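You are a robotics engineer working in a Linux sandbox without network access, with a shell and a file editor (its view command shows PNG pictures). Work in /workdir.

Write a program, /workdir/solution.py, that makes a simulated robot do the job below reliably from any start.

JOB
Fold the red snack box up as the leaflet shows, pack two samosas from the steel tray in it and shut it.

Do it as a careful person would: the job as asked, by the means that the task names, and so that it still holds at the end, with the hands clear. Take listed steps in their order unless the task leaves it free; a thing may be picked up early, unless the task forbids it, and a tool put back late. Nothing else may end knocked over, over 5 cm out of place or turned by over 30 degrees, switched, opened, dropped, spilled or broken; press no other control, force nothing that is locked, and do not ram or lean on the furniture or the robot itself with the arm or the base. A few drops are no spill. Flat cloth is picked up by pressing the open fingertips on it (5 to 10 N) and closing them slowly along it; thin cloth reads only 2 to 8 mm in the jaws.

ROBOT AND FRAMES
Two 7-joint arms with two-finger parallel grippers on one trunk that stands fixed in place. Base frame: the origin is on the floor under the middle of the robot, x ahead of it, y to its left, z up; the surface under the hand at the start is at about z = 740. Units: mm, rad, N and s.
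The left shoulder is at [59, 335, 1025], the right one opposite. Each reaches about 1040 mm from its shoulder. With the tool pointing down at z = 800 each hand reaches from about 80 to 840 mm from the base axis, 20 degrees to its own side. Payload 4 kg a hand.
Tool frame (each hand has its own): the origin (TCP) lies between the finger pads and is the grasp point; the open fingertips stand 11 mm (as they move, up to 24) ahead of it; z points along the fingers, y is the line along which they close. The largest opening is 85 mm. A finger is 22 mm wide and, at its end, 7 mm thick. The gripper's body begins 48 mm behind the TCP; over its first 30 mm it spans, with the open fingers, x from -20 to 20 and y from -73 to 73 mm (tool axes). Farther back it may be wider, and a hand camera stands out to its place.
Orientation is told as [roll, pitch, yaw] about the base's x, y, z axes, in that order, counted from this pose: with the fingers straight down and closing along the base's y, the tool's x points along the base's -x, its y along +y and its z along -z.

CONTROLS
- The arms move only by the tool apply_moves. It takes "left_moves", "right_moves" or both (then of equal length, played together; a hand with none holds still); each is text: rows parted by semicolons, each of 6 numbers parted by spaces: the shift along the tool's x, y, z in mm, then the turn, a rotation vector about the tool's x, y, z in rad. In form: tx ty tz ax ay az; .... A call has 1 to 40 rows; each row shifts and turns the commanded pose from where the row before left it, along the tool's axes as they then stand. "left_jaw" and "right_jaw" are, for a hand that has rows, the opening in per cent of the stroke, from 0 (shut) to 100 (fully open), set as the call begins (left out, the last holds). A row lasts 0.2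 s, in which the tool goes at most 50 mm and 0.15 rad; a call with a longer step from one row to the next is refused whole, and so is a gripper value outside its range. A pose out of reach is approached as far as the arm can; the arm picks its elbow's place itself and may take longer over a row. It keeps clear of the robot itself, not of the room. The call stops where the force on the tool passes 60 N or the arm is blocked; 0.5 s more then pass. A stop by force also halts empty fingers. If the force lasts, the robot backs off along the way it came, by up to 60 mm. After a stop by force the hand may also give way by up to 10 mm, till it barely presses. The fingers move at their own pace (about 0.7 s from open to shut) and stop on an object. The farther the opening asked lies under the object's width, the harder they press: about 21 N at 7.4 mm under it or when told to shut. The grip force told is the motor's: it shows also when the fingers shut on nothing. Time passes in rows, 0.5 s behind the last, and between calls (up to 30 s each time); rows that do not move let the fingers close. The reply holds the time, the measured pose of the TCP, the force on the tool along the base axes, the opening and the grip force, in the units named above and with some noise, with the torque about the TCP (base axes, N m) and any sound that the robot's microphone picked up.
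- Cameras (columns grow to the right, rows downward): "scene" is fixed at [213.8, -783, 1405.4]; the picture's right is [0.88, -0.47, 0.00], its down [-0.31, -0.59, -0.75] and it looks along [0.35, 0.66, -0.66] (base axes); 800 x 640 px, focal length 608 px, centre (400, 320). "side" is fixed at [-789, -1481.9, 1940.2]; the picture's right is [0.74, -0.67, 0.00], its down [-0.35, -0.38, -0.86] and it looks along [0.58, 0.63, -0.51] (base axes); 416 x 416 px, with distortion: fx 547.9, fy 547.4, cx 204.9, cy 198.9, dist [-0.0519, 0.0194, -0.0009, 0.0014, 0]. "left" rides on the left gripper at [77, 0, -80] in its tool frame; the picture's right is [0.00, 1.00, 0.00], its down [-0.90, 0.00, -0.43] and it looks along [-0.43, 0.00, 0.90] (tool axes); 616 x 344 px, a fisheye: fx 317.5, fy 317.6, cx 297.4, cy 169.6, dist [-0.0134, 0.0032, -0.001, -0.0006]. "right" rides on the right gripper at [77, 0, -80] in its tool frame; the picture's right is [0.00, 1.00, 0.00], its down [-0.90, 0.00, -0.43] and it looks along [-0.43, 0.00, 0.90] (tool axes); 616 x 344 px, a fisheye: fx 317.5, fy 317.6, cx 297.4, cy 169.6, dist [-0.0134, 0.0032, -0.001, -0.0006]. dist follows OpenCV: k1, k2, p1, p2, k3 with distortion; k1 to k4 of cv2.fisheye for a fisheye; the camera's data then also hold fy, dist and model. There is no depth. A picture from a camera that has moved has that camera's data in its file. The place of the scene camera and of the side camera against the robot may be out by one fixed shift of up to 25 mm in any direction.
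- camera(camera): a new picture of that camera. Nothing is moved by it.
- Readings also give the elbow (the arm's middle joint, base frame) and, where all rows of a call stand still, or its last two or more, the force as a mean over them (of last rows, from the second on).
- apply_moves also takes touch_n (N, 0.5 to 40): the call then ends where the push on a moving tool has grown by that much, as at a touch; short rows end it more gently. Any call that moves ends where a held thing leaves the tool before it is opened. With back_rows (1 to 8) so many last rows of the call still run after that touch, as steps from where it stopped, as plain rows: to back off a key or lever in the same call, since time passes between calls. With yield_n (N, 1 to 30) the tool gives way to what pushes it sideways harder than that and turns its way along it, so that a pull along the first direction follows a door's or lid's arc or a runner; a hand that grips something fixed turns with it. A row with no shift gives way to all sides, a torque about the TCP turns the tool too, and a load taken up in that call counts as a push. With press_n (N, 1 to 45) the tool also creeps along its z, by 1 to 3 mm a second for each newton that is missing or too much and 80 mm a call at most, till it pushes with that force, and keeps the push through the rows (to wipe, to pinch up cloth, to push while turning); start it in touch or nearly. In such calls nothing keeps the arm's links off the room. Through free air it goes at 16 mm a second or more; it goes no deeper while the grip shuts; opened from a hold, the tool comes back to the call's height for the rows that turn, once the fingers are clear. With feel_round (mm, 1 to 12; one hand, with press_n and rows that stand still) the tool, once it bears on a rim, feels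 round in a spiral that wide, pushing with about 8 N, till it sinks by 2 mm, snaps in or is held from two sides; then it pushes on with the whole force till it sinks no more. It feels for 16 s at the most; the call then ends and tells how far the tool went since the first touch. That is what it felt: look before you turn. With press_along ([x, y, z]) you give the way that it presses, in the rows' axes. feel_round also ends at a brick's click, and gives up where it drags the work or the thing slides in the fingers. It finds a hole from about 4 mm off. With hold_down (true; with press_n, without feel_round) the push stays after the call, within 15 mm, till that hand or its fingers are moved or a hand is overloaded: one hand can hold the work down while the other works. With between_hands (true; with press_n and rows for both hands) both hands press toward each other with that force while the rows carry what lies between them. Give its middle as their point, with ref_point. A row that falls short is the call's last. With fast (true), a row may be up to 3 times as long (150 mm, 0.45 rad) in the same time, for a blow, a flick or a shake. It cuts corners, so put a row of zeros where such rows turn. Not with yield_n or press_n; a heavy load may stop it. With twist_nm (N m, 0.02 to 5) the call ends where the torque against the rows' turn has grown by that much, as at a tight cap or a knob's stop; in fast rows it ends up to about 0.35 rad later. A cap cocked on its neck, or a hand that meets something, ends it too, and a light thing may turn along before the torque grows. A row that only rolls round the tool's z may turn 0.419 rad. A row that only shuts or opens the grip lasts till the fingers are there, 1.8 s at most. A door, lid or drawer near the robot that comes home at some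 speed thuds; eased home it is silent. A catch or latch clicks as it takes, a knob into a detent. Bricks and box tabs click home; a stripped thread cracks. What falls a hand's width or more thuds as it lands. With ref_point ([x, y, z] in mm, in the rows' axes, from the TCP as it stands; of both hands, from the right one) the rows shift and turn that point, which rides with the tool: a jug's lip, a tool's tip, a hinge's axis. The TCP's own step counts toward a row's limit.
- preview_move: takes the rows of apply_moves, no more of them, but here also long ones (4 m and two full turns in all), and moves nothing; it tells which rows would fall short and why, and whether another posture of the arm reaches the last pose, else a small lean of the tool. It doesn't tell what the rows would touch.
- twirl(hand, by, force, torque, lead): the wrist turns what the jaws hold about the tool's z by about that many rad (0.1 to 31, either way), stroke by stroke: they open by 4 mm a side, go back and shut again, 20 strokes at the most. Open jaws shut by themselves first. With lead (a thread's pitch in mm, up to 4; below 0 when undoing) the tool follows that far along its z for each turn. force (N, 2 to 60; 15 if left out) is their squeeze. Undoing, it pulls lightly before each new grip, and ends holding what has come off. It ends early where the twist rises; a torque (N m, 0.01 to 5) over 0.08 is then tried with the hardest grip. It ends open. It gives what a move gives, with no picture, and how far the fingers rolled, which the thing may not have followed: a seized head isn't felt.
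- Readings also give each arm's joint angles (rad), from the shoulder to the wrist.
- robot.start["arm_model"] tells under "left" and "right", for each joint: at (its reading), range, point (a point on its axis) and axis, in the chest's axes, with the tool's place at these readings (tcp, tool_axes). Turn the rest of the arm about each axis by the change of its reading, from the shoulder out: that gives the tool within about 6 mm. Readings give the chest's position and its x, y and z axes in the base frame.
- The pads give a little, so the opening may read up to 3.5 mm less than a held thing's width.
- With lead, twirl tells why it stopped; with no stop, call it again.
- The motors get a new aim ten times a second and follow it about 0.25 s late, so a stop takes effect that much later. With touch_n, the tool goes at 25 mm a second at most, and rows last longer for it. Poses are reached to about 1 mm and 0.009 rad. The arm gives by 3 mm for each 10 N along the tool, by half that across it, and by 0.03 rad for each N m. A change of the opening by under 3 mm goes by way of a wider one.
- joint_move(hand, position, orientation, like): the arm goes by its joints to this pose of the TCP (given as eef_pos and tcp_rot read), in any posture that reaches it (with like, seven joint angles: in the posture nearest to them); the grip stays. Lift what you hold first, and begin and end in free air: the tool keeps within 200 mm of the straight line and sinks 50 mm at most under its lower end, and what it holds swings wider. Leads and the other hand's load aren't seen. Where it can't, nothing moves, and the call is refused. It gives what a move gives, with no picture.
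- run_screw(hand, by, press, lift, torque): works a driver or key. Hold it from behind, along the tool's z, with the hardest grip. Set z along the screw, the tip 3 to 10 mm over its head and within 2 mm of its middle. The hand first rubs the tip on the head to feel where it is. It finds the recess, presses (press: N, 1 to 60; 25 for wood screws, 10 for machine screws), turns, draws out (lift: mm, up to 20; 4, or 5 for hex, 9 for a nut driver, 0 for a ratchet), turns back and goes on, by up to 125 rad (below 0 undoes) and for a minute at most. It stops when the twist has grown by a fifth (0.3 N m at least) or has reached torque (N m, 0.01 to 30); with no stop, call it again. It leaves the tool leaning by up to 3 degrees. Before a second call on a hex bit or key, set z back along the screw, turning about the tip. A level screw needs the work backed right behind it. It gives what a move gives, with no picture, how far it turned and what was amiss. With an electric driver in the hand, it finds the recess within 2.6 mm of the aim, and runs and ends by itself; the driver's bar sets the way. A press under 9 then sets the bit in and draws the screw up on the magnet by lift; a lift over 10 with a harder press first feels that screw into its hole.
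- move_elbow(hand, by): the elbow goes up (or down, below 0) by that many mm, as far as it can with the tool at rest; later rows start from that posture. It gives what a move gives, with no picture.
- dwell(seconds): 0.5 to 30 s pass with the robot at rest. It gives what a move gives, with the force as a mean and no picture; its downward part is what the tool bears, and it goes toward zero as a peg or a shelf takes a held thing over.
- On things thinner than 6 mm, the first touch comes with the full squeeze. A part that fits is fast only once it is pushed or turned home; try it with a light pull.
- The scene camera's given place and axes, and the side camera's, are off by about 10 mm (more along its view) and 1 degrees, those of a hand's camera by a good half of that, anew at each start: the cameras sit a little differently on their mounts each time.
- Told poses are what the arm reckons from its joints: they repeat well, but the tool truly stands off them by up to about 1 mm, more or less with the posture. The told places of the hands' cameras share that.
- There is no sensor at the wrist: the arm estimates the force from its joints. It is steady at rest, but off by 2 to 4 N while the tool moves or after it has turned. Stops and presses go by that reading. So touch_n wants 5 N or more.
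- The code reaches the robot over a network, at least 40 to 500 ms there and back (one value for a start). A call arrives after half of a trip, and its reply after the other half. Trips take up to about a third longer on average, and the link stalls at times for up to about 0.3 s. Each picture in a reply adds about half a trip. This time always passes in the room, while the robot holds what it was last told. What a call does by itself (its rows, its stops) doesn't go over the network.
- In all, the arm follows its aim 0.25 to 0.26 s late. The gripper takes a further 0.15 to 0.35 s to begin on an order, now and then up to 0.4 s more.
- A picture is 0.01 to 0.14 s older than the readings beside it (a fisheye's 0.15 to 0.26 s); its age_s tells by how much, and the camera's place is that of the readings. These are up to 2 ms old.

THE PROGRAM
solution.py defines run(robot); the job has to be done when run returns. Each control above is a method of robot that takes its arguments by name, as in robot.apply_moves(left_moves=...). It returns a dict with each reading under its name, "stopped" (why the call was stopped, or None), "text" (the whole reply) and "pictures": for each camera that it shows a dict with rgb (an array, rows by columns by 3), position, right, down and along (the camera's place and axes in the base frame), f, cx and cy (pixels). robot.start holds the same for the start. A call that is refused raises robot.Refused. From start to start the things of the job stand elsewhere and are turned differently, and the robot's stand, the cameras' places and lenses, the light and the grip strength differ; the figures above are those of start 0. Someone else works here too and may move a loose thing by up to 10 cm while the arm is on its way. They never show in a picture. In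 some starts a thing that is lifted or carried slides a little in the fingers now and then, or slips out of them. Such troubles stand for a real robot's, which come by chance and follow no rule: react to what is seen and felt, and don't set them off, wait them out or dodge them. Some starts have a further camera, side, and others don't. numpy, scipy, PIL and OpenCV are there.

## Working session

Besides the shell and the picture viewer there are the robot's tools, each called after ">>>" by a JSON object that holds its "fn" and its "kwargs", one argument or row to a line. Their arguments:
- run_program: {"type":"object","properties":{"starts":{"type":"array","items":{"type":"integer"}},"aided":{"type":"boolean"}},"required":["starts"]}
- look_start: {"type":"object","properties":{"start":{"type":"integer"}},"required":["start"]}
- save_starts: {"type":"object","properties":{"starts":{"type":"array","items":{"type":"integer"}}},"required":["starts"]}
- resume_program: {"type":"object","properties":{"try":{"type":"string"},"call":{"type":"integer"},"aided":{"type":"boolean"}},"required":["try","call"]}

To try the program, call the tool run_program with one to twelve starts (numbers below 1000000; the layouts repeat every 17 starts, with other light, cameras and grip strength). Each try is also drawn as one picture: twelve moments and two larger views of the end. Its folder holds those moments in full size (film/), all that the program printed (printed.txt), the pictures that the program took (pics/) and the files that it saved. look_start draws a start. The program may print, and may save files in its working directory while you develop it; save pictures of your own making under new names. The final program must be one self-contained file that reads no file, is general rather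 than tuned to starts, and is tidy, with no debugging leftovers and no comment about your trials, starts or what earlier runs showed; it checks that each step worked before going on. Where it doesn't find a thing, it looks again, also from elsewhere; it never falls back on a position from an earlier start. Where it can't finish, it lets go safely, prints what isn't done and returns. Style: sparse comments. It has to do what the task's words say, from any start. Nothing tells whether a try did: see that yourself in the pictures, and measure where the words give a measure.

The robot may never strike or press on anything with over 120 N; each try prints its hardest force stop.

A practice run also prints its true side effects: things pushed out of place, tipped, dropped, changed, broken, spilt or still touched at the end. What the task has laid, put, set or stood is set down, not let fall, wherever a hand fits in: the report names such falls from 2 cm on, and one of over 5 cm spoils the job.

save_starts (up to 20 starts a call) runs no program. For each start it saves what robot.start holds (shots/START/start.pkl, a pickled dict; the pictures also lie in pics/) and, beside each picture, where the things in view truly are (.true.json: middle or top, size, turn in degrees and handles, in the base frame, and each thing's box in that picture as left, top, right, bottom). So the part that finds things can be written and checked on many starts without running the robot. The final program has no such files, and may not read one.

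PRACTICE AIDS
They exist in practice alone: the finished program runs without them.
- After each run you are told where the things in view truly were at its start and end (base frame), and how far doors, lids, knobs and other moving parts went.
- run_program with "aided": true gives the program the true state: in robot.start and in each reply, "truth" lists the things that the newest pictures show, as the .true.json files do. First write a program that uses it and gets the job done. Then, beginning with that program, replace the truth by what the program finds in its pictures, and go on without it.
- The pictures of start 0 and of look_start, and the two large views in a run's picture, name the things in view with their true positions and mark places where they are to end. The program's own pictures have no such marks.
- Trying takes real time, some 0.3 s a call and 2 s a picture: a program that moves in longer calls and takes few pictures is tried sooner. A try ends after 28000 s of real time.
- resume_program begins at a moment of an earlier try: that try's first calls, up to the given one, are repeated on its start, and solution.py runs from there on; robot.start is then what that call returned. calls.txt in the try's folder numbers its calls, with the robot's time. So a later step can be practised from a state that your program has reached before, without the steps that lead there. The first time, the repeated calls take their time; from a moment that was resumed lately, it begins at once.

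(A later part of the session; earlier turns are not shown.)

```bash
cd /workdir; ls runs | tail -15; cat runs/070_start1011/printed.txt; tail -60 runs/070_start1011/calls.txt | cut -c1-220; wc -l src/*.py
```

```text
069_start534
069_start553
069_start571
069_start590
069_start608
070_start1003
070_start1004
070_start1005
070_start1006
070_start1007
070_start1008
070_start1009
070_start1010
070_start1011
070_start1012
Stopped: could not bend the far wing. Not done: bend the far wing, bend the near wing, crease the near wing, crease the far wing, bend the flap, pack two samosas, shut the lid.
299 602.9 s apply_moves
300 606.1 s apply_moves
301 607.2 s dwell
302 607.2 s camera
303 607.4 s camera
304 612.8 s apply_moves
305 615.3 s apply_moves
306 617.2 s apply_moves
307 620.1 s apply_moves
308 623.0 s apply_moves
309 625.4 s apply_moves
310 626.4 s dwell
311 626.5 s camera
312 626.6 s camera
313 630.8 s apply_moves
314 631.6 s apply_moves
315 633.6 s apply_moves
316 634.3 s apply_moves
317 635.6 s apply_moves
318 638.5 s apply_moves
319 640.7 s apply_moves
320 643.5 s apply_moves
321 644.5 s dwell
322 644.6 s camera
323 644.7 s camera
324 647.6 s apply_moves
325 650.7 s apply_moves
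326 651.8 s dwell
327 651.9 s camera
328 652.0 s camera
329 657.4 s apply_moves
330 659.9 s apply_moves
331 661.7 s apply_moves
332 664.6 s apply_moves
333 667.5 s apply_moves
334 669.9 s apply_moves
335 671.0 s dwell
336 671.0 s camera
337 671.2 s camera
338 674.9 s apply_moves
339 675.8 s apply_moves
340 677.8 s apply_moves
341 678.6 s apply_moves
342 679.4 s apply_moves
343 682.2 s apply_moves
344 684.4 s apply_moves
345 687.2 s apply_moves
346 688.3 s dwell
347 688.3 s camera
348 688.5 s camera
349 691.5 s apply_moves
350 694.7 s apply_moves
351 695.8 s dwell
352 695.8 s camera
353 696.0 s camera
354 699.0 s apply_moves
355 701.0 s apply_moves
356 702.9 s apply_moves
357 706.3 s apply_moves
358 709.5 s apply_moves
   54 src/a_head.py
  128 src/b_model.py
  247 src/c_vision.py
  307 src/d_rig.py
  325 src/e_steps.py
  334 src/f_job.py
 1395 total
```

View /workdir/runs/070_start1011/film.png

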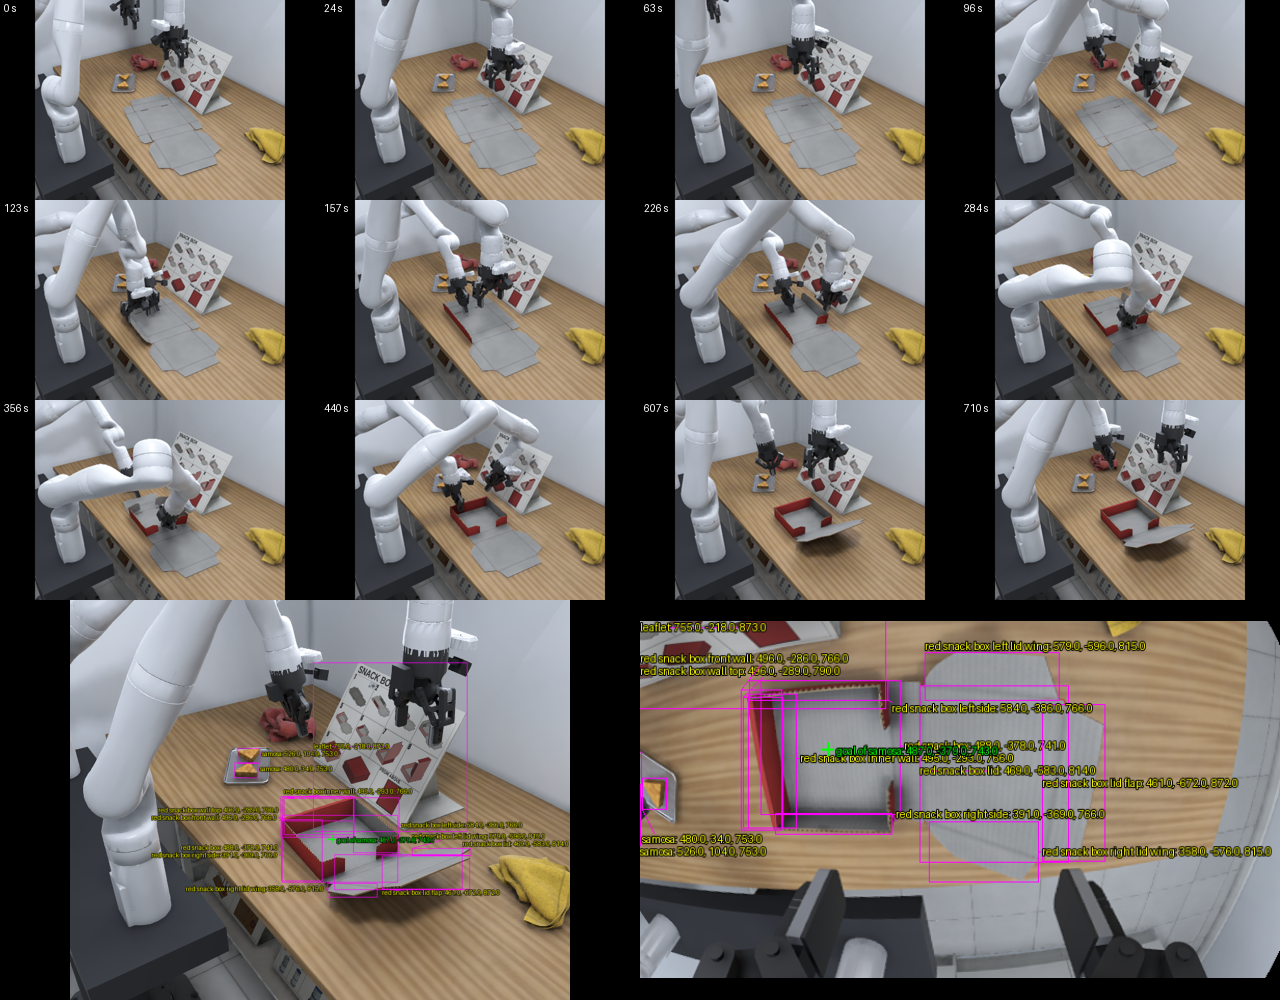

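```bash
cd /workdir; cat src/a_head.py src/b_model.py src/d_rig.py
```

```text
"""Fold the snack box as its leaflet shows, pack two samosas and shut the lid.

Box frame: origin in the middle of the base, u across the box (away from the robot),
v towards the front wall, h up from the table. Lengths in mm, angles in degrees.
"""
from collections import namedtuple
from contextlib import suppress
from functools import partial

import cv2
import numpy as np
from scipy.spatial.transform import Rotation

LEFT, RIGHT = 'left', 'right'
HANDS = (LEFT, RIGHT)
TABLE = 740.0
DEG = np.pi / 180
DOWN = np.diag([-1.0, 1.0, -1.0])


class Failed(Exception):
    """A step could not be done."""


def rot(axis, angle):
    x, y, z = axis
    k = np.array([[0, -z, y], [z, 0, -x], [-y, x, 0]])
    return np.eye(3) + np.sin(angle * DEG) * k + (1 - np.cos(angle * DEG)) * k @ k


def rx(angle):
    return rot((1, 0, 0), angle)


def ry(angle):
    return rot((0, 1, 0), angle)


def rz(angle):
    return rot((0, 0, 1), angle)


def unit(angle):
    return np.array([np.cos(angle * DEG), np.sin(angle * DEG)])


def normed(v):
    return v / (np.linalg.norm(v, axis=-1, keepdims=True) + 1e-12)


def dot(a, b):
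    return (a * b).sum(-1)


# ---------------------------------------------------------------- the box

CARD = 3.0
WALL = 49.0
SIDE_U, EAR_V, END_V, WING_U, LID = 96.5, 88.3, 91.6, 92.1, 172.6
TOP = 6.8


def strip(v0, w0, v1, w1):
    return [(-w0, v0), (w0, v0), (w1, v1), (-w1, v1)]


def blank():
    """Panels as name: (parent, a point of the crease, its axis, outline in the flat blank)."""
    front, back = END_V + WALL, -END_V - WALL
    panels = {
        'base': (None, (0, 0), (0, 0), strip(-END_V, SIDE_U, END_V, SIDE_U)),
        'front': ('base', (0, END_V), (1, 0), strip(END_V, 96.5, front, 96.5)),
        'top': ('front', (0, front), (1, 0), strip(front, 92.3, front + TOP, 92.3)),
        'inner': ('top', (0, front + TOP), (1, 0), strip(front + TOP, 92.3, 195.6, 92.3)),
        'back': ('base', (0, -END_V), (-1, 0), strip(-END_V, 96.5, back, 96.5)),
        'lid': ('back', (0, back), (-1, 0), strip(back, WING_U, back - LID, WING_U)),
        'flap': ('lid', (0, back - LID), (-1, 0), strip(back - LID, 86.6, -353.8, 76.6)),
    }
    side = [(SIDE_U, -EAR_V), (145.5, -EAR_V), (145.5, EAR_V), (SIDE_U, EAR_V)]
    wing = [(WING_U + d, back - s) for s, d in
            ((5, 0), (8, 9), (15, 20), (26, 29), (49, 41), (149, 41), (166, 0))]
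    for s in (1, -1):
        panels['side', s] = ('base', (s * SIDE_U, 0), (0, -s), np.multiply(side, (s, 1)))
        panels['wing', s] = ('lid', (s * WING_U, 0), (0, -s), np.multiply(wing, (s, 1)))
        for e, end in ((1, 149), (-1, 143.7)):
            ear = [(99.5, EAR_V), (143.7, EAR_V), (143.7, end - 19), (133, end), (99.5, end)]
            panels['ear', s, e] = (('side', s), (0, e * EAR_V), (e, 0), np.multiply(ear, (s, e)))
    return panels


class Panel:
    def __init__(self, parent, point, axis, outline):
        self.parent = parent
        self.point, self.axis = np.r_[point, 0.0], np.r_[axis, 0.0]
        corners = np.array(outline, float)
        edges = np.roll(corners, -1, 0) - corners
        out = normed(edges[:, ::-1] * (1, -1))
        self.out = out * np.sign(dot(corners - corners.mean(0), out))[:, None]
        self.reach = dot(corners, self.out)
        marks = []
        for corner, edge, out in zip(corners, edges, self.out):
            n = max(1, int(np.linalg.norm(edge) / 6))
            marks += [np.r_[corner + edge * (k + 0.5) / n, normed(edge), out] for k in range(n)]
        self.marks = np.array(marks)


PANELS = {name: Panel(*spec) for name, spec in blank().items()}
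NAMES = list(PANELS)
STATE = ['x', 'y', 'turn'] + NAMES[1:]
CARRIES = np.eye(len(NAMES), dtype=bool)
for child, name in enumerate(NAMES[1:], 1):
    CARRIES[:, child] |= CARRIES[:, NAMES.index(PANELS[name].parent)]
WOOD, GREY, RED = 0, 1, 2


class Box:
    """Place of the base and the angle of every crease."""

    def __init__(self, values):
        self.values = np.array(values, float)
        self.origin = np.r_[self.values[:2], TABLE]
        self.axes = rz(self.values[2])
        frames = {'base': (self.axes, self.origin + (0, 0, CARD / 2))}
        for name in NAMES[1:]:
            panel = PANELS[name]
            R, t = frames[panel.parent]
            Q = R @ rot(panel.axis, self[name])
            frames[name] = Q, t + (R - Q) @ panel.point
        self.frames = frames

    def __getitem__(self, key):
        return self.values[STATE.index(key)]

    def changed(self, changes):
        values = self.values.copy()
        for key, value in changes.items():
            values[STATE.index(key)] = value
        return Box(values)

    def world(self, point):
        return self.origin + np.asarray(point, float) @ self.axes.T

    def local(self, point):
        return (np.asarray(point, float) - self.origin) @ self.axes

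    def cast(self, eye, points):
        """Colour and panel that the rays from eye through points meet first."""
        depth = np.full(len(points), np.inf)
        colour, owner = np.full(len(points), WOOD), np.full(len(points), -1)
        for k, (name, panel) in enumerate(PANELS.items()):
            R, t = self.frames[name]
            o, d = (eye - t) @ R, (points - eye) @ R
            face = np.sign(o[2]) * CARD / 2
            for w, tone in ((face, GREY if face > 0 else RED), (-face, WOOD)):
                s = (w - o[2]) / (d[:, 2] + 1e-9)
                hit = ((o[:2] + s[:, None] * d[:, :2]) @ panel.out.T < panel.reach + 0.01).all(1)
                hit &= (s > 0) & (s < depth)
                depth[hit], colour[hit], owner[hit] = s[hit], tone, k
        return colour, owner

    def outline(self, eye, pixel):
        """Points on the borders of grey or red faces that show against another colour."""
        parts = []
        for k, (name, panel) in enumerate(PANELS.items()):
            R, t = self.frames[name]
            face = np.sign((eye - t) @ R[:, 2]) * CARD / 2
            m = panel.marks
            parts.append(np.c_[m[:, :2] @ R[:, :2].T + t + face * R[:, 2], m[:, 2:4] @ R[:, :2].T,
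                               m[:, 4:] @ R[:, :2].T, np.tile((k, GREY if face > 0 else RED), (len(m), 1))])
        m = np.vstack(parts)
        points, owner, colour = m[:, :3], m[:, 9].astype(int), m[:, 10].astype(int)
        across = normed(np.cross(points - eye, m[:, 3:6]))
        step = np.maximum(np.linalg.norm(points - eye, axis=1) * pixel, 0.8)
        across *= (np.sign(dot(across, m[:, 6:9])) * step)[:, None]
        keep = np.arange(len(points))
        for k in (-1, 4.5, 1.5, -3.5):
            seen, first = self.cast(eye, points[keep] + k * across[keep])
            same = seen == colour[keep]
            keep = keep[same & (first == owner[keep]) if k == -1 else same == (k < 0)]
        return points[keep], across[keep], owner[keep], colour[keep]


# ---------------------------------------------------------------- moving

CLOSED = (0, 0, 24.2)
OPEN = 85.0
NEAREST, FARTHEST, WRIST_BEND = 268, 700, 108
YAW_GAP = {LEFT: -30, RIGHT: 20}
PARK = {LEFT: (380, 380, 1050), RIGHT: (380, -480, 1050)}


class Blocked(Exception):
    """A move ended early."""


class OutOfReach(Blocked):
    """The arm fell short of a row."""


class Unseen(Blocked):
    """The pictures do not show the box."""


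class Slipped(Blocked):
    """Something left the fingers."""


class Moved(Exception):
    """The box is no longer where it was."""


def attitude(yaw, slant=0, lean=0):
    """Hand turned by yaw, its wrist tipped by slant towards +u and by lean towards +v."""
    return rx(-lean) @ ry(slant) @ rz(yaw)


def parked(hand):
    return np.array(PARK[hand], float), rz(180) @ DOWN


def pad(side, opening):
    """The end of one finger's pad, in the tool frame."""
    return 0, side * opening / 2, tip_length(opening)


def room(hand, pose):
    """How far the wrist stays inside the arm's reach, and short of the end of its bend."""
    distance = np.linalg.norm(pose[0] - WRIST * pose[1][:, 2] - SHOULDER[hand])
    return min(FARTHEST - distance, distance - NEAREST, 3 * (WRIST_BEND - abs(posture(hand, pose)[5])))


def posture(hand, pose, swivel=15):
    """Joint angles for a pose, with the elbow up and the wrist unflipped."""
    s = -1 if hand == LEFT else 1
    w = pose[0] - WRIST * pose[1][:, 2] - SHOULDER[hand]
    n, w = np.clip(np.linalg.norm(w), UPPER_ARM - FOREARM + 1, UPPER_ARM + FOREARM - 1), normed(w)
    lift = np.arccos((UPPER_ARM ** 2 + n * n - FOREARM ** 2) / (2 * UPPER_ARM * n))
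    bend = np.arccos((n * n - UPPER_ARM ** 2 - FOREARM ** 2) / (2 * UPPER_ARM * FOREARM)) / DEG
    y = rot(w, swivel * s) @ normed(np.cross((0, 0, 1), w))
    z = np.cos(lift) * w + np.sin(lift) * np.cross(w, y)
    upper = np.c_[np.cross(y, z), y, z]
    shoulder, wrist = (Rotation.from_matrix(m).as_euler('ZYZ', degrees=True)
                       for m in (upper, (upper @ ry(bend)).T @ pose[1] @ rz(180)))
    if abs(wrist[0]) > 90:
        wrist = wrist * (1, -1, 1) + (180, 0, 180)
    return (np.r_[shoulder, bend, wrist] * (s, 1, -s, 1, -s, 1, -s) + 180) % 360 - 180


def tilt_and_yaw(hand, R):
    """The yaw is counted so that turning never crosses the gap of the last joint."""
    axis = np.cross((0, 0, 1), -R[:, 2])
    tilt = normed(axis) * np.arctan2(np.linalg.norm(axis), -R[2, 2])
    rest = Rotation.from_rotvec(-tilt).as_matrix() @ R @ DOWN
    return np.r_[tilt / DEG, (np.arctan2(rest[1, 0], rest[0, 0]) / DEG - YAW_GAP[hand]) % 360 + YAW_GAP[hand]]


def between(hand, a, b, step, turn):
    """Poses from a to b in rows of at most step mm and turn degrees."""
    q0, q1 = tilt_and_yaw(hand, a[1]), tilt_and_yaw(hand, b[1])
    if abs(q1[3] - q0[3]) > 320:
        q1[3] -= 360 * np.sign(q1[3] - q0[3])
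    angle = np.linalg.norm(q1[:3] - q0[:3]) + abs(q1[3] - q0[3])
    n = max(1, int(np.ceil(max(np.linalg.norm(b[0] - a[0]) / step, angle / turn))))
    return [(p, Rotation.from_rotvec(q[:3] * DEG).as_matrix() @ rz(q[3]) @ DOWN)
            for p, q in zip(np.linspace(a[0], b[0], n + 1), np.linspace(q0, q1, n + 1))][1:]


def as_rows(poses):
    return '; '.join('%.3f %.3f %.3f %.5f %.5f %.5f' % (
        *(b[0] - a[0]) @ a[1], *Rotation.from_matrix(a[1].T @ b[1]).as_rotvec()) for a, b in zip(poses, poses[1:]))


class Rig:
    """The two hands, their cameras and what is known of the box."""

    def __init__(self, robot):
        self.robot, self.reading = robot, robot.start
        self.aim = {hand: self.measured(hand) for hand in HANDS}
        self.mounts = {camera: np.zeros(6) for camera in HANDS + ('scene',)}
        self.box = self.holder = self.held = self.mover = None
        self.clicks = self.packed = self.tries = 0
        self.locked = {}

    def measured(self, hand):
        return tool_pose(self.reading, hand)

    def opening(self, hand):
        return self.reading[hand + '_opening']

    def force(self, hand):
        return np.array(self.reading[hand + '_contact_force']) @ self.box.axes

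    def tip(self, hand, tip=CLOSED):
        p, R = self.measured(hand)
        return self.box.local(p + R @ tip)

    def at(self, point, turn, tip=CLOSED):
        """The pose that puts the tool's point tip at a point of the box frame."""
        R = self.box.axes @ turn @ DOWN
        return self.box.world(point) - R @ tip, R

    def shifted(self, hand, shift):
        return self.aim[hand][0] + self.box.axes @ shift, self.aim[hand][1]

    def easiest(self, hand, options, poses):
        """The first option whose poses are well within reach, else the one nearest to that."""
        rooms = [min(0, *(room(hand, pose) for pose in poses(option))) for option in options]
        return options[int(np.argmax(rooms))]

    def note(self, reply):
        self.reading = reply
        self.clicks += reply['text'].count('click')

    def sync(self, hand):
        self.aim[hand] = self.measured(hand)

    def wait(self, seconds):
        self.note(self.robot.dwell(seconds=seconds))

    def play(self, paths, **options):
        """Runs the rows of one or both hands; True if a touch ended them."""
        for k in range(0, len(next(iter(paths.values()))), 40):
            chunk = {hand: path[k:k + 40] for hand, path in paths.items()}
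            rows = {hand + '_moves': as_rows([self.aim[hand]] + path) for hand, path in chunk.items()}
            self.note(self.robot.apply_moves(**rows, **options))
            text, stopped = self.reading['text'], self.reading['stopped']
            short = 'out of reach' in text
            for hand, path in chunk.items():
                self.aim[hand] = self.measured(hand) if stopped or short or 'press_n' in options else path[-1]
            if 'left the tool' in text:
                raise Slipped('something left the fingers')
            if short:
                raise OutOfReach('a place is out of reach')
            if stopped and not {'touch_n', 'press_n'} & set(options):
                raise Blocked(stopped)
            if stopped:
                return True
        return False

    def move(self, hand, *poses, step=40, turn=8, jaw=None, **options):
        if jaw is not None:
            options[hand + '_jaw'] = float(np.clip(100 * jaw / OPEN, 0, 100))
        self.mover, path = hand, [self.aim[hand]]
        for pose in poses:
            path += between(hand, path[-1], pose, step, turn)
        try:
            return self.play({hand: path[1:]}, **options)
        except Slipped:
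            nearest = np.argmin([np.linalg.norm(p - self.aim[hand][0]) for p, _ in path])
            return self.move(hand, *path[min(nearest + 1, len(path) - 1):], step=step, turn=turn, **options)

    def shift(self, hand, shift, **options):
        return self.move(hand, self.shifted(hand, shift), **options)

    def jaw(self, hand, opening, rows=4, **options):
        self.move(hand, *[self.aim[hand]] * rows, jaw=opening, **options)

    def travel(self, hand, *poses, **options):
        """A move through free air; afterwards the aim is where the hand really is."""
        try:
            self.move(hand, *poses, poses[-1], poses[-1], **options)
        except OutOfReach:
            self.move(hand, *poses[-1:] * 3, **options)
        self.sync(hand)

    def straighten(self, hand, pose=None):
        """Takes the arm by its joints into its plain posture, if it has strayed from that."""
        target = pose or self.aim[hand]
        plain = posture(hand, target)
        if pose or np.abs(np.array(self.reading[hand + '_joint angles']) / DEG - plain).max() > 50:
            angles = Rotation.from_matrix(target[1] @ DOWN).as_euler('xyz')
            with suppress(self.robot.Refused):
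                self.note(self.robot.joint_move(hand=hand, position=target[0].tolist(),
                                                orientation=angles.tolist(), like=(plain * DEG).tolist()))
            self.sync(hand)

    def viewpoint(self, hand, point, height, yaw=180, lean=0):
        def pose(option):
            return self.at((*point, 0), attitude(yaw, option[0], lean + option[1]), (0, 0, height))
        return pose(self.easiest(hand, [(0, 0), (-10, 0), (-10, 8), (-20, 10), (-25, 20)], lambda o: [pose(o)]))

    def lookout(self, hand, endwise=False):
        """A pose at the hand's own end of the box, with the camera looking across the box or along it."""
        u, v, yaw = {LEFT: ((50, 160, 180), (-40, 130, 250)), RIGHT: ((50, -170, 180), (-40, -190, 100))}[hand][endwise]
        return self.viewpoint(hand, (u, v), 340 if hand == RIGHT and self.box['back'] > 15 else 220, yaw)

    def home(self, hand):
        if hand == self.holder:
            self.let_go()
        pose = self.lookout(hand)
        top, now = (self.box.local(p[0])[2] for p in (pose, self.aim[hand]))
        try:
            self.travel(hand, self.shifted(hand, (0, 0, np.clip(top - now, 0, top - 110))), pose)
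            self.straighten(hand)
        except OutOfReach:
            self.straighten(hand, pose)

    def hold(self, hand, point, lean, force, preload=(0, 0)):
        """Presses the base on the table with shut fingers, pushing sideways by preload newtons."""
        if self.holder == hand and self.held == (point, lean, force, preload):
            return
        if self.holder:
            self.let_go() if self.holder == hand else self.home(self.holder)
        slant = self.easiest(hand, (0, -10, 10, -20, -30), lambda s: [self.at((*point, 0), attitude(180, s, lean))])
        turn = attitude(180, slant, lean)
        self.travel(hand, self.at((*point, 100), turn), self.at((*point, 65), turn), jaw=0)
        if (self.move(hand, self.at((*point, 16), turn), step=5, touch_n=12)
                or not self.shift(hand, (0, 0, -22), step=3, touch_n=5) or self.tip(hand)[2] > 14):
            raise Blocked('no base under the hand')
        self.holder, self.held = hand, (point, lean, force, preload)
        inward = normed((SHOULDER[hand] - self.aim[hand][0]) * (1, 1, 0)) @ self.box.axes
        down = self.aim[hand][1].T @ (0, 0, -1)
        for share in (1, 0.8, 0.6):
            self.strain = share * (inward * force / 6 + np.r_[preload, 0] / 1.3)
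            if not self.move(hand, *[self.aim[hand]] * 4, *[self.shifted(hand, self.strain)] * 5,
                             press_n=share * force, hold_down=True, press_along=down.tolist()):
                break

    def let_go(self):
        hand, self.holder = self.holder, None
        self.travel(hand, *[self.shifted(hand, (0, 0, up) - self.strain) for up in (0, 10, 20, 30, 90)])

    def view(self, camera):
        picture = self.robot.camera(camera=camera)['pictures'][camera]
        return View(camera, picture, self.reading).mount(self.mounts[camera])

    def look(self, expected=None, others=(), views=()):
        """Measures the box anew and returns how far it has moved.

        Expected angles are for creases just bent; others are what else may have come of that.
        """
        expected = expected or {}
        self.wait(0.5)
        views = [*views, *map(self.view, HANDS)]
        guess = self.box.changed({**expected, **self.locked})
        spread = [10, 10, 4] + [0.05 if k in self.locked else 12 if k in expected else 4 if abs(guess[k]) > 3 else 1
                                for k in STATE[3:]]

        def match(box):
            return sum(view.match(box) for view in views)

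        def worth(fit):
            surprise = max(abs(fit.box[k] - angle) for k, angle in expected.items())
            return match(fit.box) + 2 * fit.score() - min(surprise, 25)

        fit = Fit(views, guess, spread, self.mounts)
        if others:
            place = dict(zip(STATE[:3], fit.box.values))
            rivals = [self.box] + [guess.changed(other) for other in others]
            rivals = [max(box, box.changed(place), key=match) for box in rivals]
            rivals = sorted(rivals, key=match)[-3:]
            fit = max([fit] + [Fit(views, box, spread, self.mounts) for box in rivals], key=worth)
        if fit.support() < 0.6:
            places = search_box(views, fit.box, np.array((132, 132)), guess['turn'] + np.arange(-30, 31, 5))
            fit = max([fit] + [Fit(views, box, spread, self.mounts) for box in places], key=Fit.score)
        if fit.support() < 0.45:
            raise Unseen('the box is not to be seen')
        moved = np.linalg.norm(fit.box.origin - self.box.origin)
        self.box = fit.box
        return moved

    def look_twice(self, expected, others):
        """Like look, but each free hand looks from two places."""
        self.wait(0.5)
        free = [hand for hand in HANDS if hand != self.holder]
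        views = [self.view(hand) for hand in free]
        for hand in free:
            self.travel(hand, self.lookout(hand, endwise=True))
        self.look(expected, others, views)

    def inspect(self, expected, others):
        """Looks at the box; if it is not there, all cameras search the table for it."""
        try:
            self.look_twice(expected, others)
        except Unseen:
            for hand in HANDS:
                self.home(hand)
                self.travel(hand, parked(hand))
            self.wait(0.5)
            self.box = search_box([self.view(camera) for camera in self.mounts], self.box.changed(self.locked),
                                  np.array((252, 300)), range(-72, 73, 6))[0]
            for hand in HANDS:
                self.home(hand)
            self.look_twice(expected, others)

    def confirm(self):
        """Looks again just before the work, which is begun anew if the box lies elsewhere."""
        if self.look() > 12:
            raise Moved()
```

```bash
cd /workdir; cat src/e_steps.py
```

```text
# ---------------------------------------------------------------- folding

LOCKED = {('side', 1): 89.5, ('side', -1): 89.5, ('ear', 1, 1): 89.5, ('ear', -1, 1): 89.5,
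          'front': 89.5, 'top': 85, 'inner': 95}
# Stages of pinching the front strips, so far apart that the jaws never go by way of a wider opening.
FOLDS = (70, 88, 102, 114, 126, 137, 147, 156, 164, 171)


def fold_side(rig, extra, s):
    """Rubs the side's edge up with one pad of the open hand, then bends the side well past upright."""
    name, turn, tip = ('side', s), attitude(90, 3 * s), pad(-s, OPEN)

    def at(u, v, h):
        return rig.at((u * s, v, h), turn, tip)

    def edge(angle):
        return WALL * (unit(angle) - (1, 0))

    def face(angle):
        u, h = (SIDE_U, 1.5) + 39 * unit(angle) + 0.5 * unit(angle + 90)
        return at(u, -30, h)

    rig.hold(LEFT, (-30 * s, 45), 30, 40, (8 * s, 0))
    rig.travel(RIGHT, at(150, -70, 130), at(150, 5, 90), jaw=OPEN)
    rig.confirm()
    if rig.box[name] < 12:
        rig.move(RIGHT, at(150, 5, 8))
        rig.move(RIGHT, at(150, 5, -1.5), at(132.5 - extra, 5, -1.5), step=5)
        rig.move(RIGHT, *[at(132.5 - extra + u, 5, h) for u, h in map(edge, range(4, 41, 4))])
        rig.move(RIGHT, at(150, 5, 25), step=10)
    else:
        rig.move(RIGHT, at(152, 5, 25))
    rig.move(RIGHT, at(152, -30, 3), step=10)
    over = 147 + extra
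    rig.move(RIGHT, *[at(140.5 + u, -30, max(3, h - 11)) for u, h in map(edge, range(15, 76, 6))],
             *map(face, np.linspace(82, over, 9)))
    rig.wait(6)
    rig.move(RIGHT, *map(face, np.linspace(over - 12, 72, 6)))
    rig.shift(RIGHT, (0, -20, 70))
    rig.home(RIGHT)


def fold_ear(rig, extra, s, e):
    """Sweeps an ear inwards with the shut fingers."""
    hand, yaw, over = (LEFT, 250, 135 + extra) if e > 0 else (RIGHT, 100 - 10 * s, 155 + extra / 2)
    if e > 0:
        rig.hold(RIGHT, (0, -50), -30, 35)
    else:
        rig.hold(LEFT, (0, 55), 30, 30)

    def at(slant, angle, h=10, clear=0):
        turn = attitude(yaw, slant, 10 * e)
        along, out = np.r_[unit(90 + angle) * (s, e), 0], np.r_[unit(angle) * (s, e), 0]
        finger = np.abs(out @ turn[:, :2]) @ (11, 7)
        return rig.at(((SIDE_U + 1.5) * s, EAR_V * e, h) + 40 * along + (1.5 + finger + clear) * out, turn)

    slant = rig.easiest(hand, (0, -10, 10, -20), lambda k: [at(k, a, h, 24 * (a == 0))
                                                            for a in (0, 60, over) for h in (10, 110)])
    rig.travel(hand, at(slant, 0, 110, 24), jaw=0)
    rig.confirm()
    sweep = [at(slant, a) for a in np.linspace(5, over, 16)]
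    rig.move(hand, at(slant, 0, 10, 24), at(slant, 0, 10, 8), *sweep, step=20)
    rig.wait(5)
    rig.move(hand, *[at(slant, a) for a in np.linspace(over - 15, 60, 5)], at(slant, 60, 100), step=20)
    rig.home(hand)


def inner_point(front, top, inner, r):
    """v and h of the inner wall's red face, r from its crease."""
    return ((END_V, 1.5) + WALL * unit(front) + TOP * unit(front + top)
            + r * unit(front + top + inner) + 1.5 * unit(front + top + inner - 90))


def fold_front(rig, extra):
    """Rubs the front edge up, raises the front wall and rolls its two strips over the ears."""
    def at(point, lean, slant=0):
        return rig.at((0, *point), attitude(180, slant, lean), (0, 7, 24.2))

    rig.hold(RIGHT, (0, -50), -30, 35)
    rig.travel(LEFT, at((203, 100), -3), jaw=0)
    rig.confirm()
    slant = rig.easiest(LEFT, (0, -10, -20, -30), lambda k: [at((200, 12), 25, k), at((54, 50), 0, k)])
    rig.move(LEFT, at((203, 8), -3))
    if inner_point(rig.box['front'], rig.box['top'], rig.box['inner'], 48)[1] < 14:
        rig.move(LEFT, at((203, -1.5), -3), at((187 - extra, -1.5), -3), step=5)
        rig.move(LEFT, *[at((v - extra, h), -3) for v, h in ((187, 8), (184, 18), (177, 31), (167, 44))], step=5)
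        rig.wait(3)
    rig.move(LEFT, at((203, 30), 0), at((200, 12), 25, slant), at((185, 12), 25, slant), step=10)
    path = [inner_point(a, 21, 9, 48) - (16 - a / 10) * unit(65) for a in (10, 20, 30)]
    path += [inner_point(a, 22, 9, np.interp(a, (50, 90), (37, 42))) for a in range(45, 101, 11)]
    rig.move(LEFT, *[at(point, 25, slant) for point in path], step=5)
    # The top strip now wedges on the ears, so that the inner crease takes the rest of the fold.
    rig.move(LEFT, *[at(inner_point(91, 35, inner, 43), max(0, 30 - inner / 2), slant)
                     for inner in range(25, 91, 13)], step=2)
    rig.wait(5)
    rig.move(LEFT, *[at(point, 0, slant) for point in ((48, 60), (62, 92), (100, 115), (160, 125))], step=15)
    rig.home(LEFT)


def lock_front(rig, extra):
    """Pinches the inner wall against the front wall and presses the wall's top till the tabs click."""
    def at(point, opening, lean, side):
        return rig.at((-48, *point), attitude(180, np.interp(lean, (0, 45), (min(slant, -10), slant)), lean),
                      pad(side, opening))

    def jaws(fold):
        """The outer pad's place, the opening and the lean that fold the strips by so much."""
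        top = np.interp(fold, (70, 120, 170), (22, 25, 45))
        outer = np.array((93.5, np.interp(fold, (70, 110, 170), (31, 28, 18))))
        v, h = inner_point(89, top, fold - top, 36) - outer
        return outer, np.hypot(v, h), np.arctan2(h, -v) / DEG

    def pinch(folds, give=(0, 0)):
        for outer, opening, lean in map(jaws, folds):
            rig.move(LEFT, *[at(outer + give, opening, lean, -1)] * 2, jaw=opening, step=4)

    def shut(start):
        pinch([fold for fold in FOLDS if fold > start])
        rig.move(LEFT, *[at((EAR_V, 17), 0, 0, 0)] * 4, jaw=0)
        return rig.opening(LEFT) < 17.5

    def press(u, v, h):
        return rig.at((u, v, h), attitude(90, 22, -20))

    rig.hold(RIGHT, (0, -50), -30, 35)
    slant = rig.easiest(LEFT, (-10, 0, 10, 20, -20, -30), lambda k: [
        rig.at((-48, v, h), attitude(180, k, lean)) for v, h, lean in ((190, 110, 48), (90, 30, 0))])
    rest = np.clip(rig.box['top'] + rig.box['inner'], 50, 85)
    fold = next(fold for fold in FOLDS if fold >= rest + 5)
    _, opening, lean = jaws(fold)
    rig.travel(LEFT, at((165, 125), opening, lean, 1), jaw=opening)
    rig.confirm()
    rig.move(LEFT, at(inner_point(35, 22, rest - 55, 36), opening, lean, 1))
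    rig.move(LEFT, *[at(inner_point(front, 22, a - 22, 36), opening, lean, 1)
                     for front, a in zip((45, 60, 75, 89), np.linspace(rest, fold, 4))], step=8)
    if not shut(fold):
        # The top strip has taken too much of the fold: levering over the ears shifts it to the inner crease.
        pinch((137, 114))
        pinch((114, 126, 137, 147), (14, 0))
        rig.wait(4)
        pinch((126,), (7, 0))
        if not shut(114):
            raise Blocked('the inner wall jams')
    rig.let_go()
    rig.move(RIGHT, press(72, 0, 100), press(72, 50, 100), press(72, 85, 70))
    for height in (38, 38, 38, 42, 46, 35, 40):
        rig.move(RIGHT, press(72, 82, height - extra), step=2)
        rig.jaw(LEFT, 13.3, 5)
        if rig.clicks >= 2:
            break
        rig.jaw(LEFT, 0, 5)
    rig.move(RIGHT, press(72, 82, 31), step=2)
    rig.wait(4)
    rig.shift(RIGHT, (10, -20, 70))
    rig.home(RIGHT)
    rig.jaw(LEFT, 50, 3)
    rig.home(LEFT)


def fold_back(rig, extra):
    """Tips the box to get a finger under the lid, swings the lid up and pushes the back wall upright."""
    def at(point, slant):
        return rig.at((0, *point), attitude(90, slant, -35), (-11, 0, 24.2))

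    def under_lid(rise, r):
        return at((-END_V, -1.5) + WALL * unit(172) + r * unit(180 - rise), slant)

    def behind(angle, r):
        return at((-END_V, 1.5) + r * unit(180 - angle), slant)

    def tipped(angle, h=22):
        return rig.at((0, 93, 0) + rx(-angle) @ (0, EAR_V - 93, h), attitude(180, grip_slant, angle))

    rig.locked = LOCKED
    slant = rig.easiest(RIGHT, (0, 10, -10, 20, -20, -30), lambda k: [at((-375, 18), k), at((-90, 60), k)])
    grip_slant = rig.easiest(LEFT, (0, -10, -20), lambda k: [rig.at((0, EAR_V, 22), attitude(180, k, -9))])
    if rig.box['back'] + rig.box['lid'] < 12:
        rig.travel(LEFT, tipped(0, 90), jaw=40)
        rig.travel(RIGHT, at((-375, 90), slant), jaw=0)
        rig.confirm()
        rig.move(LEFT, tipped(0))
        rig.jaw(LEFT, 3.4)
        rig.move(LEFT, *map(tipped, (3, 6, 9 + extra / 2)))
        rig.move(RIGHT, at((-375, 18), slant), at((-334, 18), slant), step=20)
        rig.move(LEFT, *map(tipped, (6, 3, 0)))
        rig.jaw(LEFT, 34, 3)
        rig.home(LEFT)
        rig.look({'lid': 4})
        rig.hold(LEFT, (0, -12), 25, 35)
        rig.move(RIGHT, at((-334, 18), slant), step=5)
    else:
        rig.hold(LEFT, (0, -12), 25, 35)
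        rig.travel(RIGHT, at((-410, 280), slant), at((-385, 18), slant), at((-334, 18), slant), jaw=0)
    rig.box = rig.box.changed({'back': 44, 'lid': 30})
    rig.move(RIGHT, *[under_lid(rise, 193) for rise in (15, 30, 45, 60, 75, 90, 103)])
    rig.move(RIGHT, *[at(point, slant) for point in ((-100, 110), (-122, 70), (-150, 40), (-180, 15))])
    rig.move(RIGHT, at((-140, 15), slant), behind(28, 34), behind(43, 37), behind(58, 40), behind(78, 41),
             behind(95 + extra, 41), step=10)
    rig.wait(5)
    rig.move(RIGHT, *[behind(angle, 43) for angle in (73, 58, 43, 33)], at((-260, 50), slant))
    rig.move(RIGHT, at((-300, 200), slant), rig.at((20, -280, 300), attitude(120, 0, -15)))
    rig.home(RIGHT)


def on_lid(rig, point, turn, tip=CLOSED, slope=180, share=1):
    """A pose in the lid's frame: u across, f out of its grey face, s up from its crease.

    A lid steeper than slope is taken as drawn back by that share of the way to it.
    """
    back = share * max(rig.box['back'] + rig.box['lid'] - slope, 0)
    wall, lid = rig.box['back'] - back / 2, rig.box['lid'] - back / 2
    frame = rx(90 - wall - lid)
    crease = np.r_[0, (-END_V, 1.5) + WALL * unit(180 - wall)]
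    return rig.at(crease + frame @ point, frame @ turn, tip)


def over_wing(rig, s):
    return on_lid(rig, (135 * s, 0, 240), attitude(180, 0, 90 - rig.box['back'] - rig.box['lid']))


def roll_wing(rig, extra, s):
    """Grips a wing from above and turns it inwards."""
    def grip(slant, angle, height=134):
        spin = rz(angle * s)
        return on_lid(rig, (WING_U * s, 0, height) + spin @ (31 * s, 0, 0), spin @ attitude(180, slant * s),
                      slope=80, share=np.clip((angle - 70) / 20, 0, 1))

    rig.hold(LEFT, (0, -55), 20, 42)
    slant = rig.easiest(RIGHT, (14, 11, 8), lambda k: [grip(k, 0), grip(k, 118)])
    rig.look()
    start = max(rig.box['wing', s], 0)
    rig.travel(RIGHT, over_wing(rig, s), grip(slant, start, 190), jaw=50)
    rig.move(RIGHT, grip(slant, start))
    rig.jaw(RIGHT, 0)
    rig.move(RIGHT, *[grip(slant, a) for a in np.linspace(start, 118, 12)[1:]], turn=6)
    rig.wait(5)
    rig.move(RIGHT, *[grip(slant, a) for a in np.linspace(118, 70, 5)])
    rig.jaw(RIGHT, 32, 3)
    rig.move(RIGHT, grip(slant, 70, 200))
    rig.home(RIGHT)


def pinch_wing(rig, extra, s):
    """Takes wing and lid between the fingers and presses the wing flat, so that it stays bent."""
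    def fork(u, opening, front, height=140):
        middle = front - opening / 2
        return on_lid(rig, (u * s, middle, height), attitude(180, 0, -0.6 * middle), (0, 0, 23.5))

    rig.hold(LEFT, (0, -55), 20, 42)
    rig.travel(RIGHT, over_wing(rig, s), fork(135, 42, 30, 190), jaw=42)
    rig.move(RIGHT, fork(135, 42, 30))
    rig.move(RIGHT, fork(78 - extra, 42, 30), step=6)
    rig.move(RIGHT, *[fork(78 - extra, *jaws) for jaws in ((42, 30), (30, 24), (20, 17), (7.5, 6.5))], jaw=7.5)
    rig.wait(5)
    rig.move(RIGHT, *[fork(80, 42, 30)] * 3, jaw=42)
    rig.move(RIGHT, fork(135, 42, 30), fork(135, 42, 30, 190), step=15)
    rig.home(RIGHT)


def roll_flap(rig, extra):
    """Grips the flap and bends it forward while drawing the lid back, out of the other arm's way."""
    def grip(share, angle, height=9):
        spin = rx(-angle)
        return on_lid(rig, (20, 0, LID) + spin @ (0, 0, height), spin @ attitude(180, -10), slope=41, share=share)

    rig.hold(LEFT, (0, 5), 25, 25)
    rig.look()
    start, over = max(rig.box['flap'], 0), 95 + extra
    rig.travel(RIGHT, grip(0, start, 90), jaw=50)
    rig.move(RIGHT, grip(0, start))
    rig.jaw(RIGHT, 0)
    rig.move(RIGHT, *[grip(k, start + k * (over - start)) for k in np.linspace(0, 1, 10)[1:]], turn=6)
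    rig.wait(4)
    rig.move(RIGHT, *[grip(*pair) for pair in ((1, 80), (1, 68), (1, 56), (0.7, 56), (0.4, 56), (0.2, 56))])
    rig.jaw(RIGHT, 42, 3)
    rig.move(RIGHT, grip(0.2, 56, 90))
    rig.home(RIGHT)
    rig.home(LEFT)


def lid_point(back, lid, s, clear=0, flap=0, d=0):
    """v and h of the red face, s along the lid and d along its flap."""
    slope = 180 - back - lid
    return ((-END_V, 1.5) + WALL * unit(180 - back) + s * unit(slope) + d * unit(slope - flap)
            + (1.5 + clear) * unit(slope - flap + 90))


def shut_lid(rig, extra):
    """The right hand lowers the lid; the left tucks the flap in behind the front wall and presses the lid home."""
    def behind(point, slant):
        return rig.at((0, *point), attitude(90, slant, -35), (-11, 0, 24.2))

    def ahead(point, lean, tip):
        return rig.at((0, *point), attitude(180, left_slant, lean), tip)

    def on_flap(lid, flap, d, clear=0, inward=0):
        return ahead(lid_point(86, lid, LID, clear, flap, d) - (inward, 0), 32, pad(-1, 33))

    left_slant = rig.easiest(LEFT, (0, -10, -20), lambda k: [
        rig.at((0, v, 30), attitude(180, k, lean)) for v, lean in ((120, 45), (65, 8))])
    slant = rig.easiest(RIGHT, (0, 10, 20, -10), lambda k: [behind((-95, 40), k), behind((-220, 130), k)])
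    rig.travel(LEFT, ahead((120, 100), 45, (0, 7, 24.2)), jaw=0)
    rig.confirm()
    rig.move(LEFT, *[ahead(point, 45, (0, 7, 24.2)) for point in ((110, 30), (93.5, 30))], step=20)
    back, lid = rig.box['back'], rig.box['lid']
    start, clear = lid_point(back, lid, 100, 35), lid_point(back, lid, LID)[0] - 70
    rig.travel(RIGHT, *[behind(point, slant) for point in ((clear, 290), (clear, start[1]), start)], jaw=0)
    rig.move(RIGHT, *[behind(lid_point(*angles, 100), slant) for angles in (
        (back, lid), (55, 32), (70, 36), (85, 40), (91, 47), (91, 57))], step=8)
    rig.shift(LEFT, (0, 40, 10))
    rig.travel(LEFT, ahead((160, 170), 32, pad(-1, 33)), jaw=33)
    rig.look({'back': 85, 'lid': 64})
    rig.move(LEFT, on_flap(64, 53, 24, 25), on_flap(64, 53, 24), on_flap(67, 54, 24), step=15)
    rig.move(RIGHT, *[behind(point, slant) for point in ((-30, 130), (-125, 90), (-115, 40), (-95, 40))], step=20)
    rig.move(LEFT, *[on_flap(*angles, 0, 2) for angles in (
        (67, 75, 24), (69, 95, 23), (74, 102, 22), (79, 100, 22), (84, 96, 22))], step=3)
    v, h = rig.tip(LEFT, pad(1, 33))[1:] - (0, 1)
    rig.move(LEFT, *[ahead((v, h), 32 - 6 * k, pad(1, 33 + 7 * k)) for k in range(1, 5)], jaw=61)
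    rig.move(LEFT, ahead((v + 1, 49 - extra), 8, pad(1, 61)), step=2)
    rig.wait(6)
    rig.shift(LEFT, (0, 0, 15), step=3)
    rig.shift(RIGHT, (0, -60, 60))
    rig.box = rig.box.changed({'back': 0})
    rig.home(LEFT)
    rig.home(RIGHT)
```

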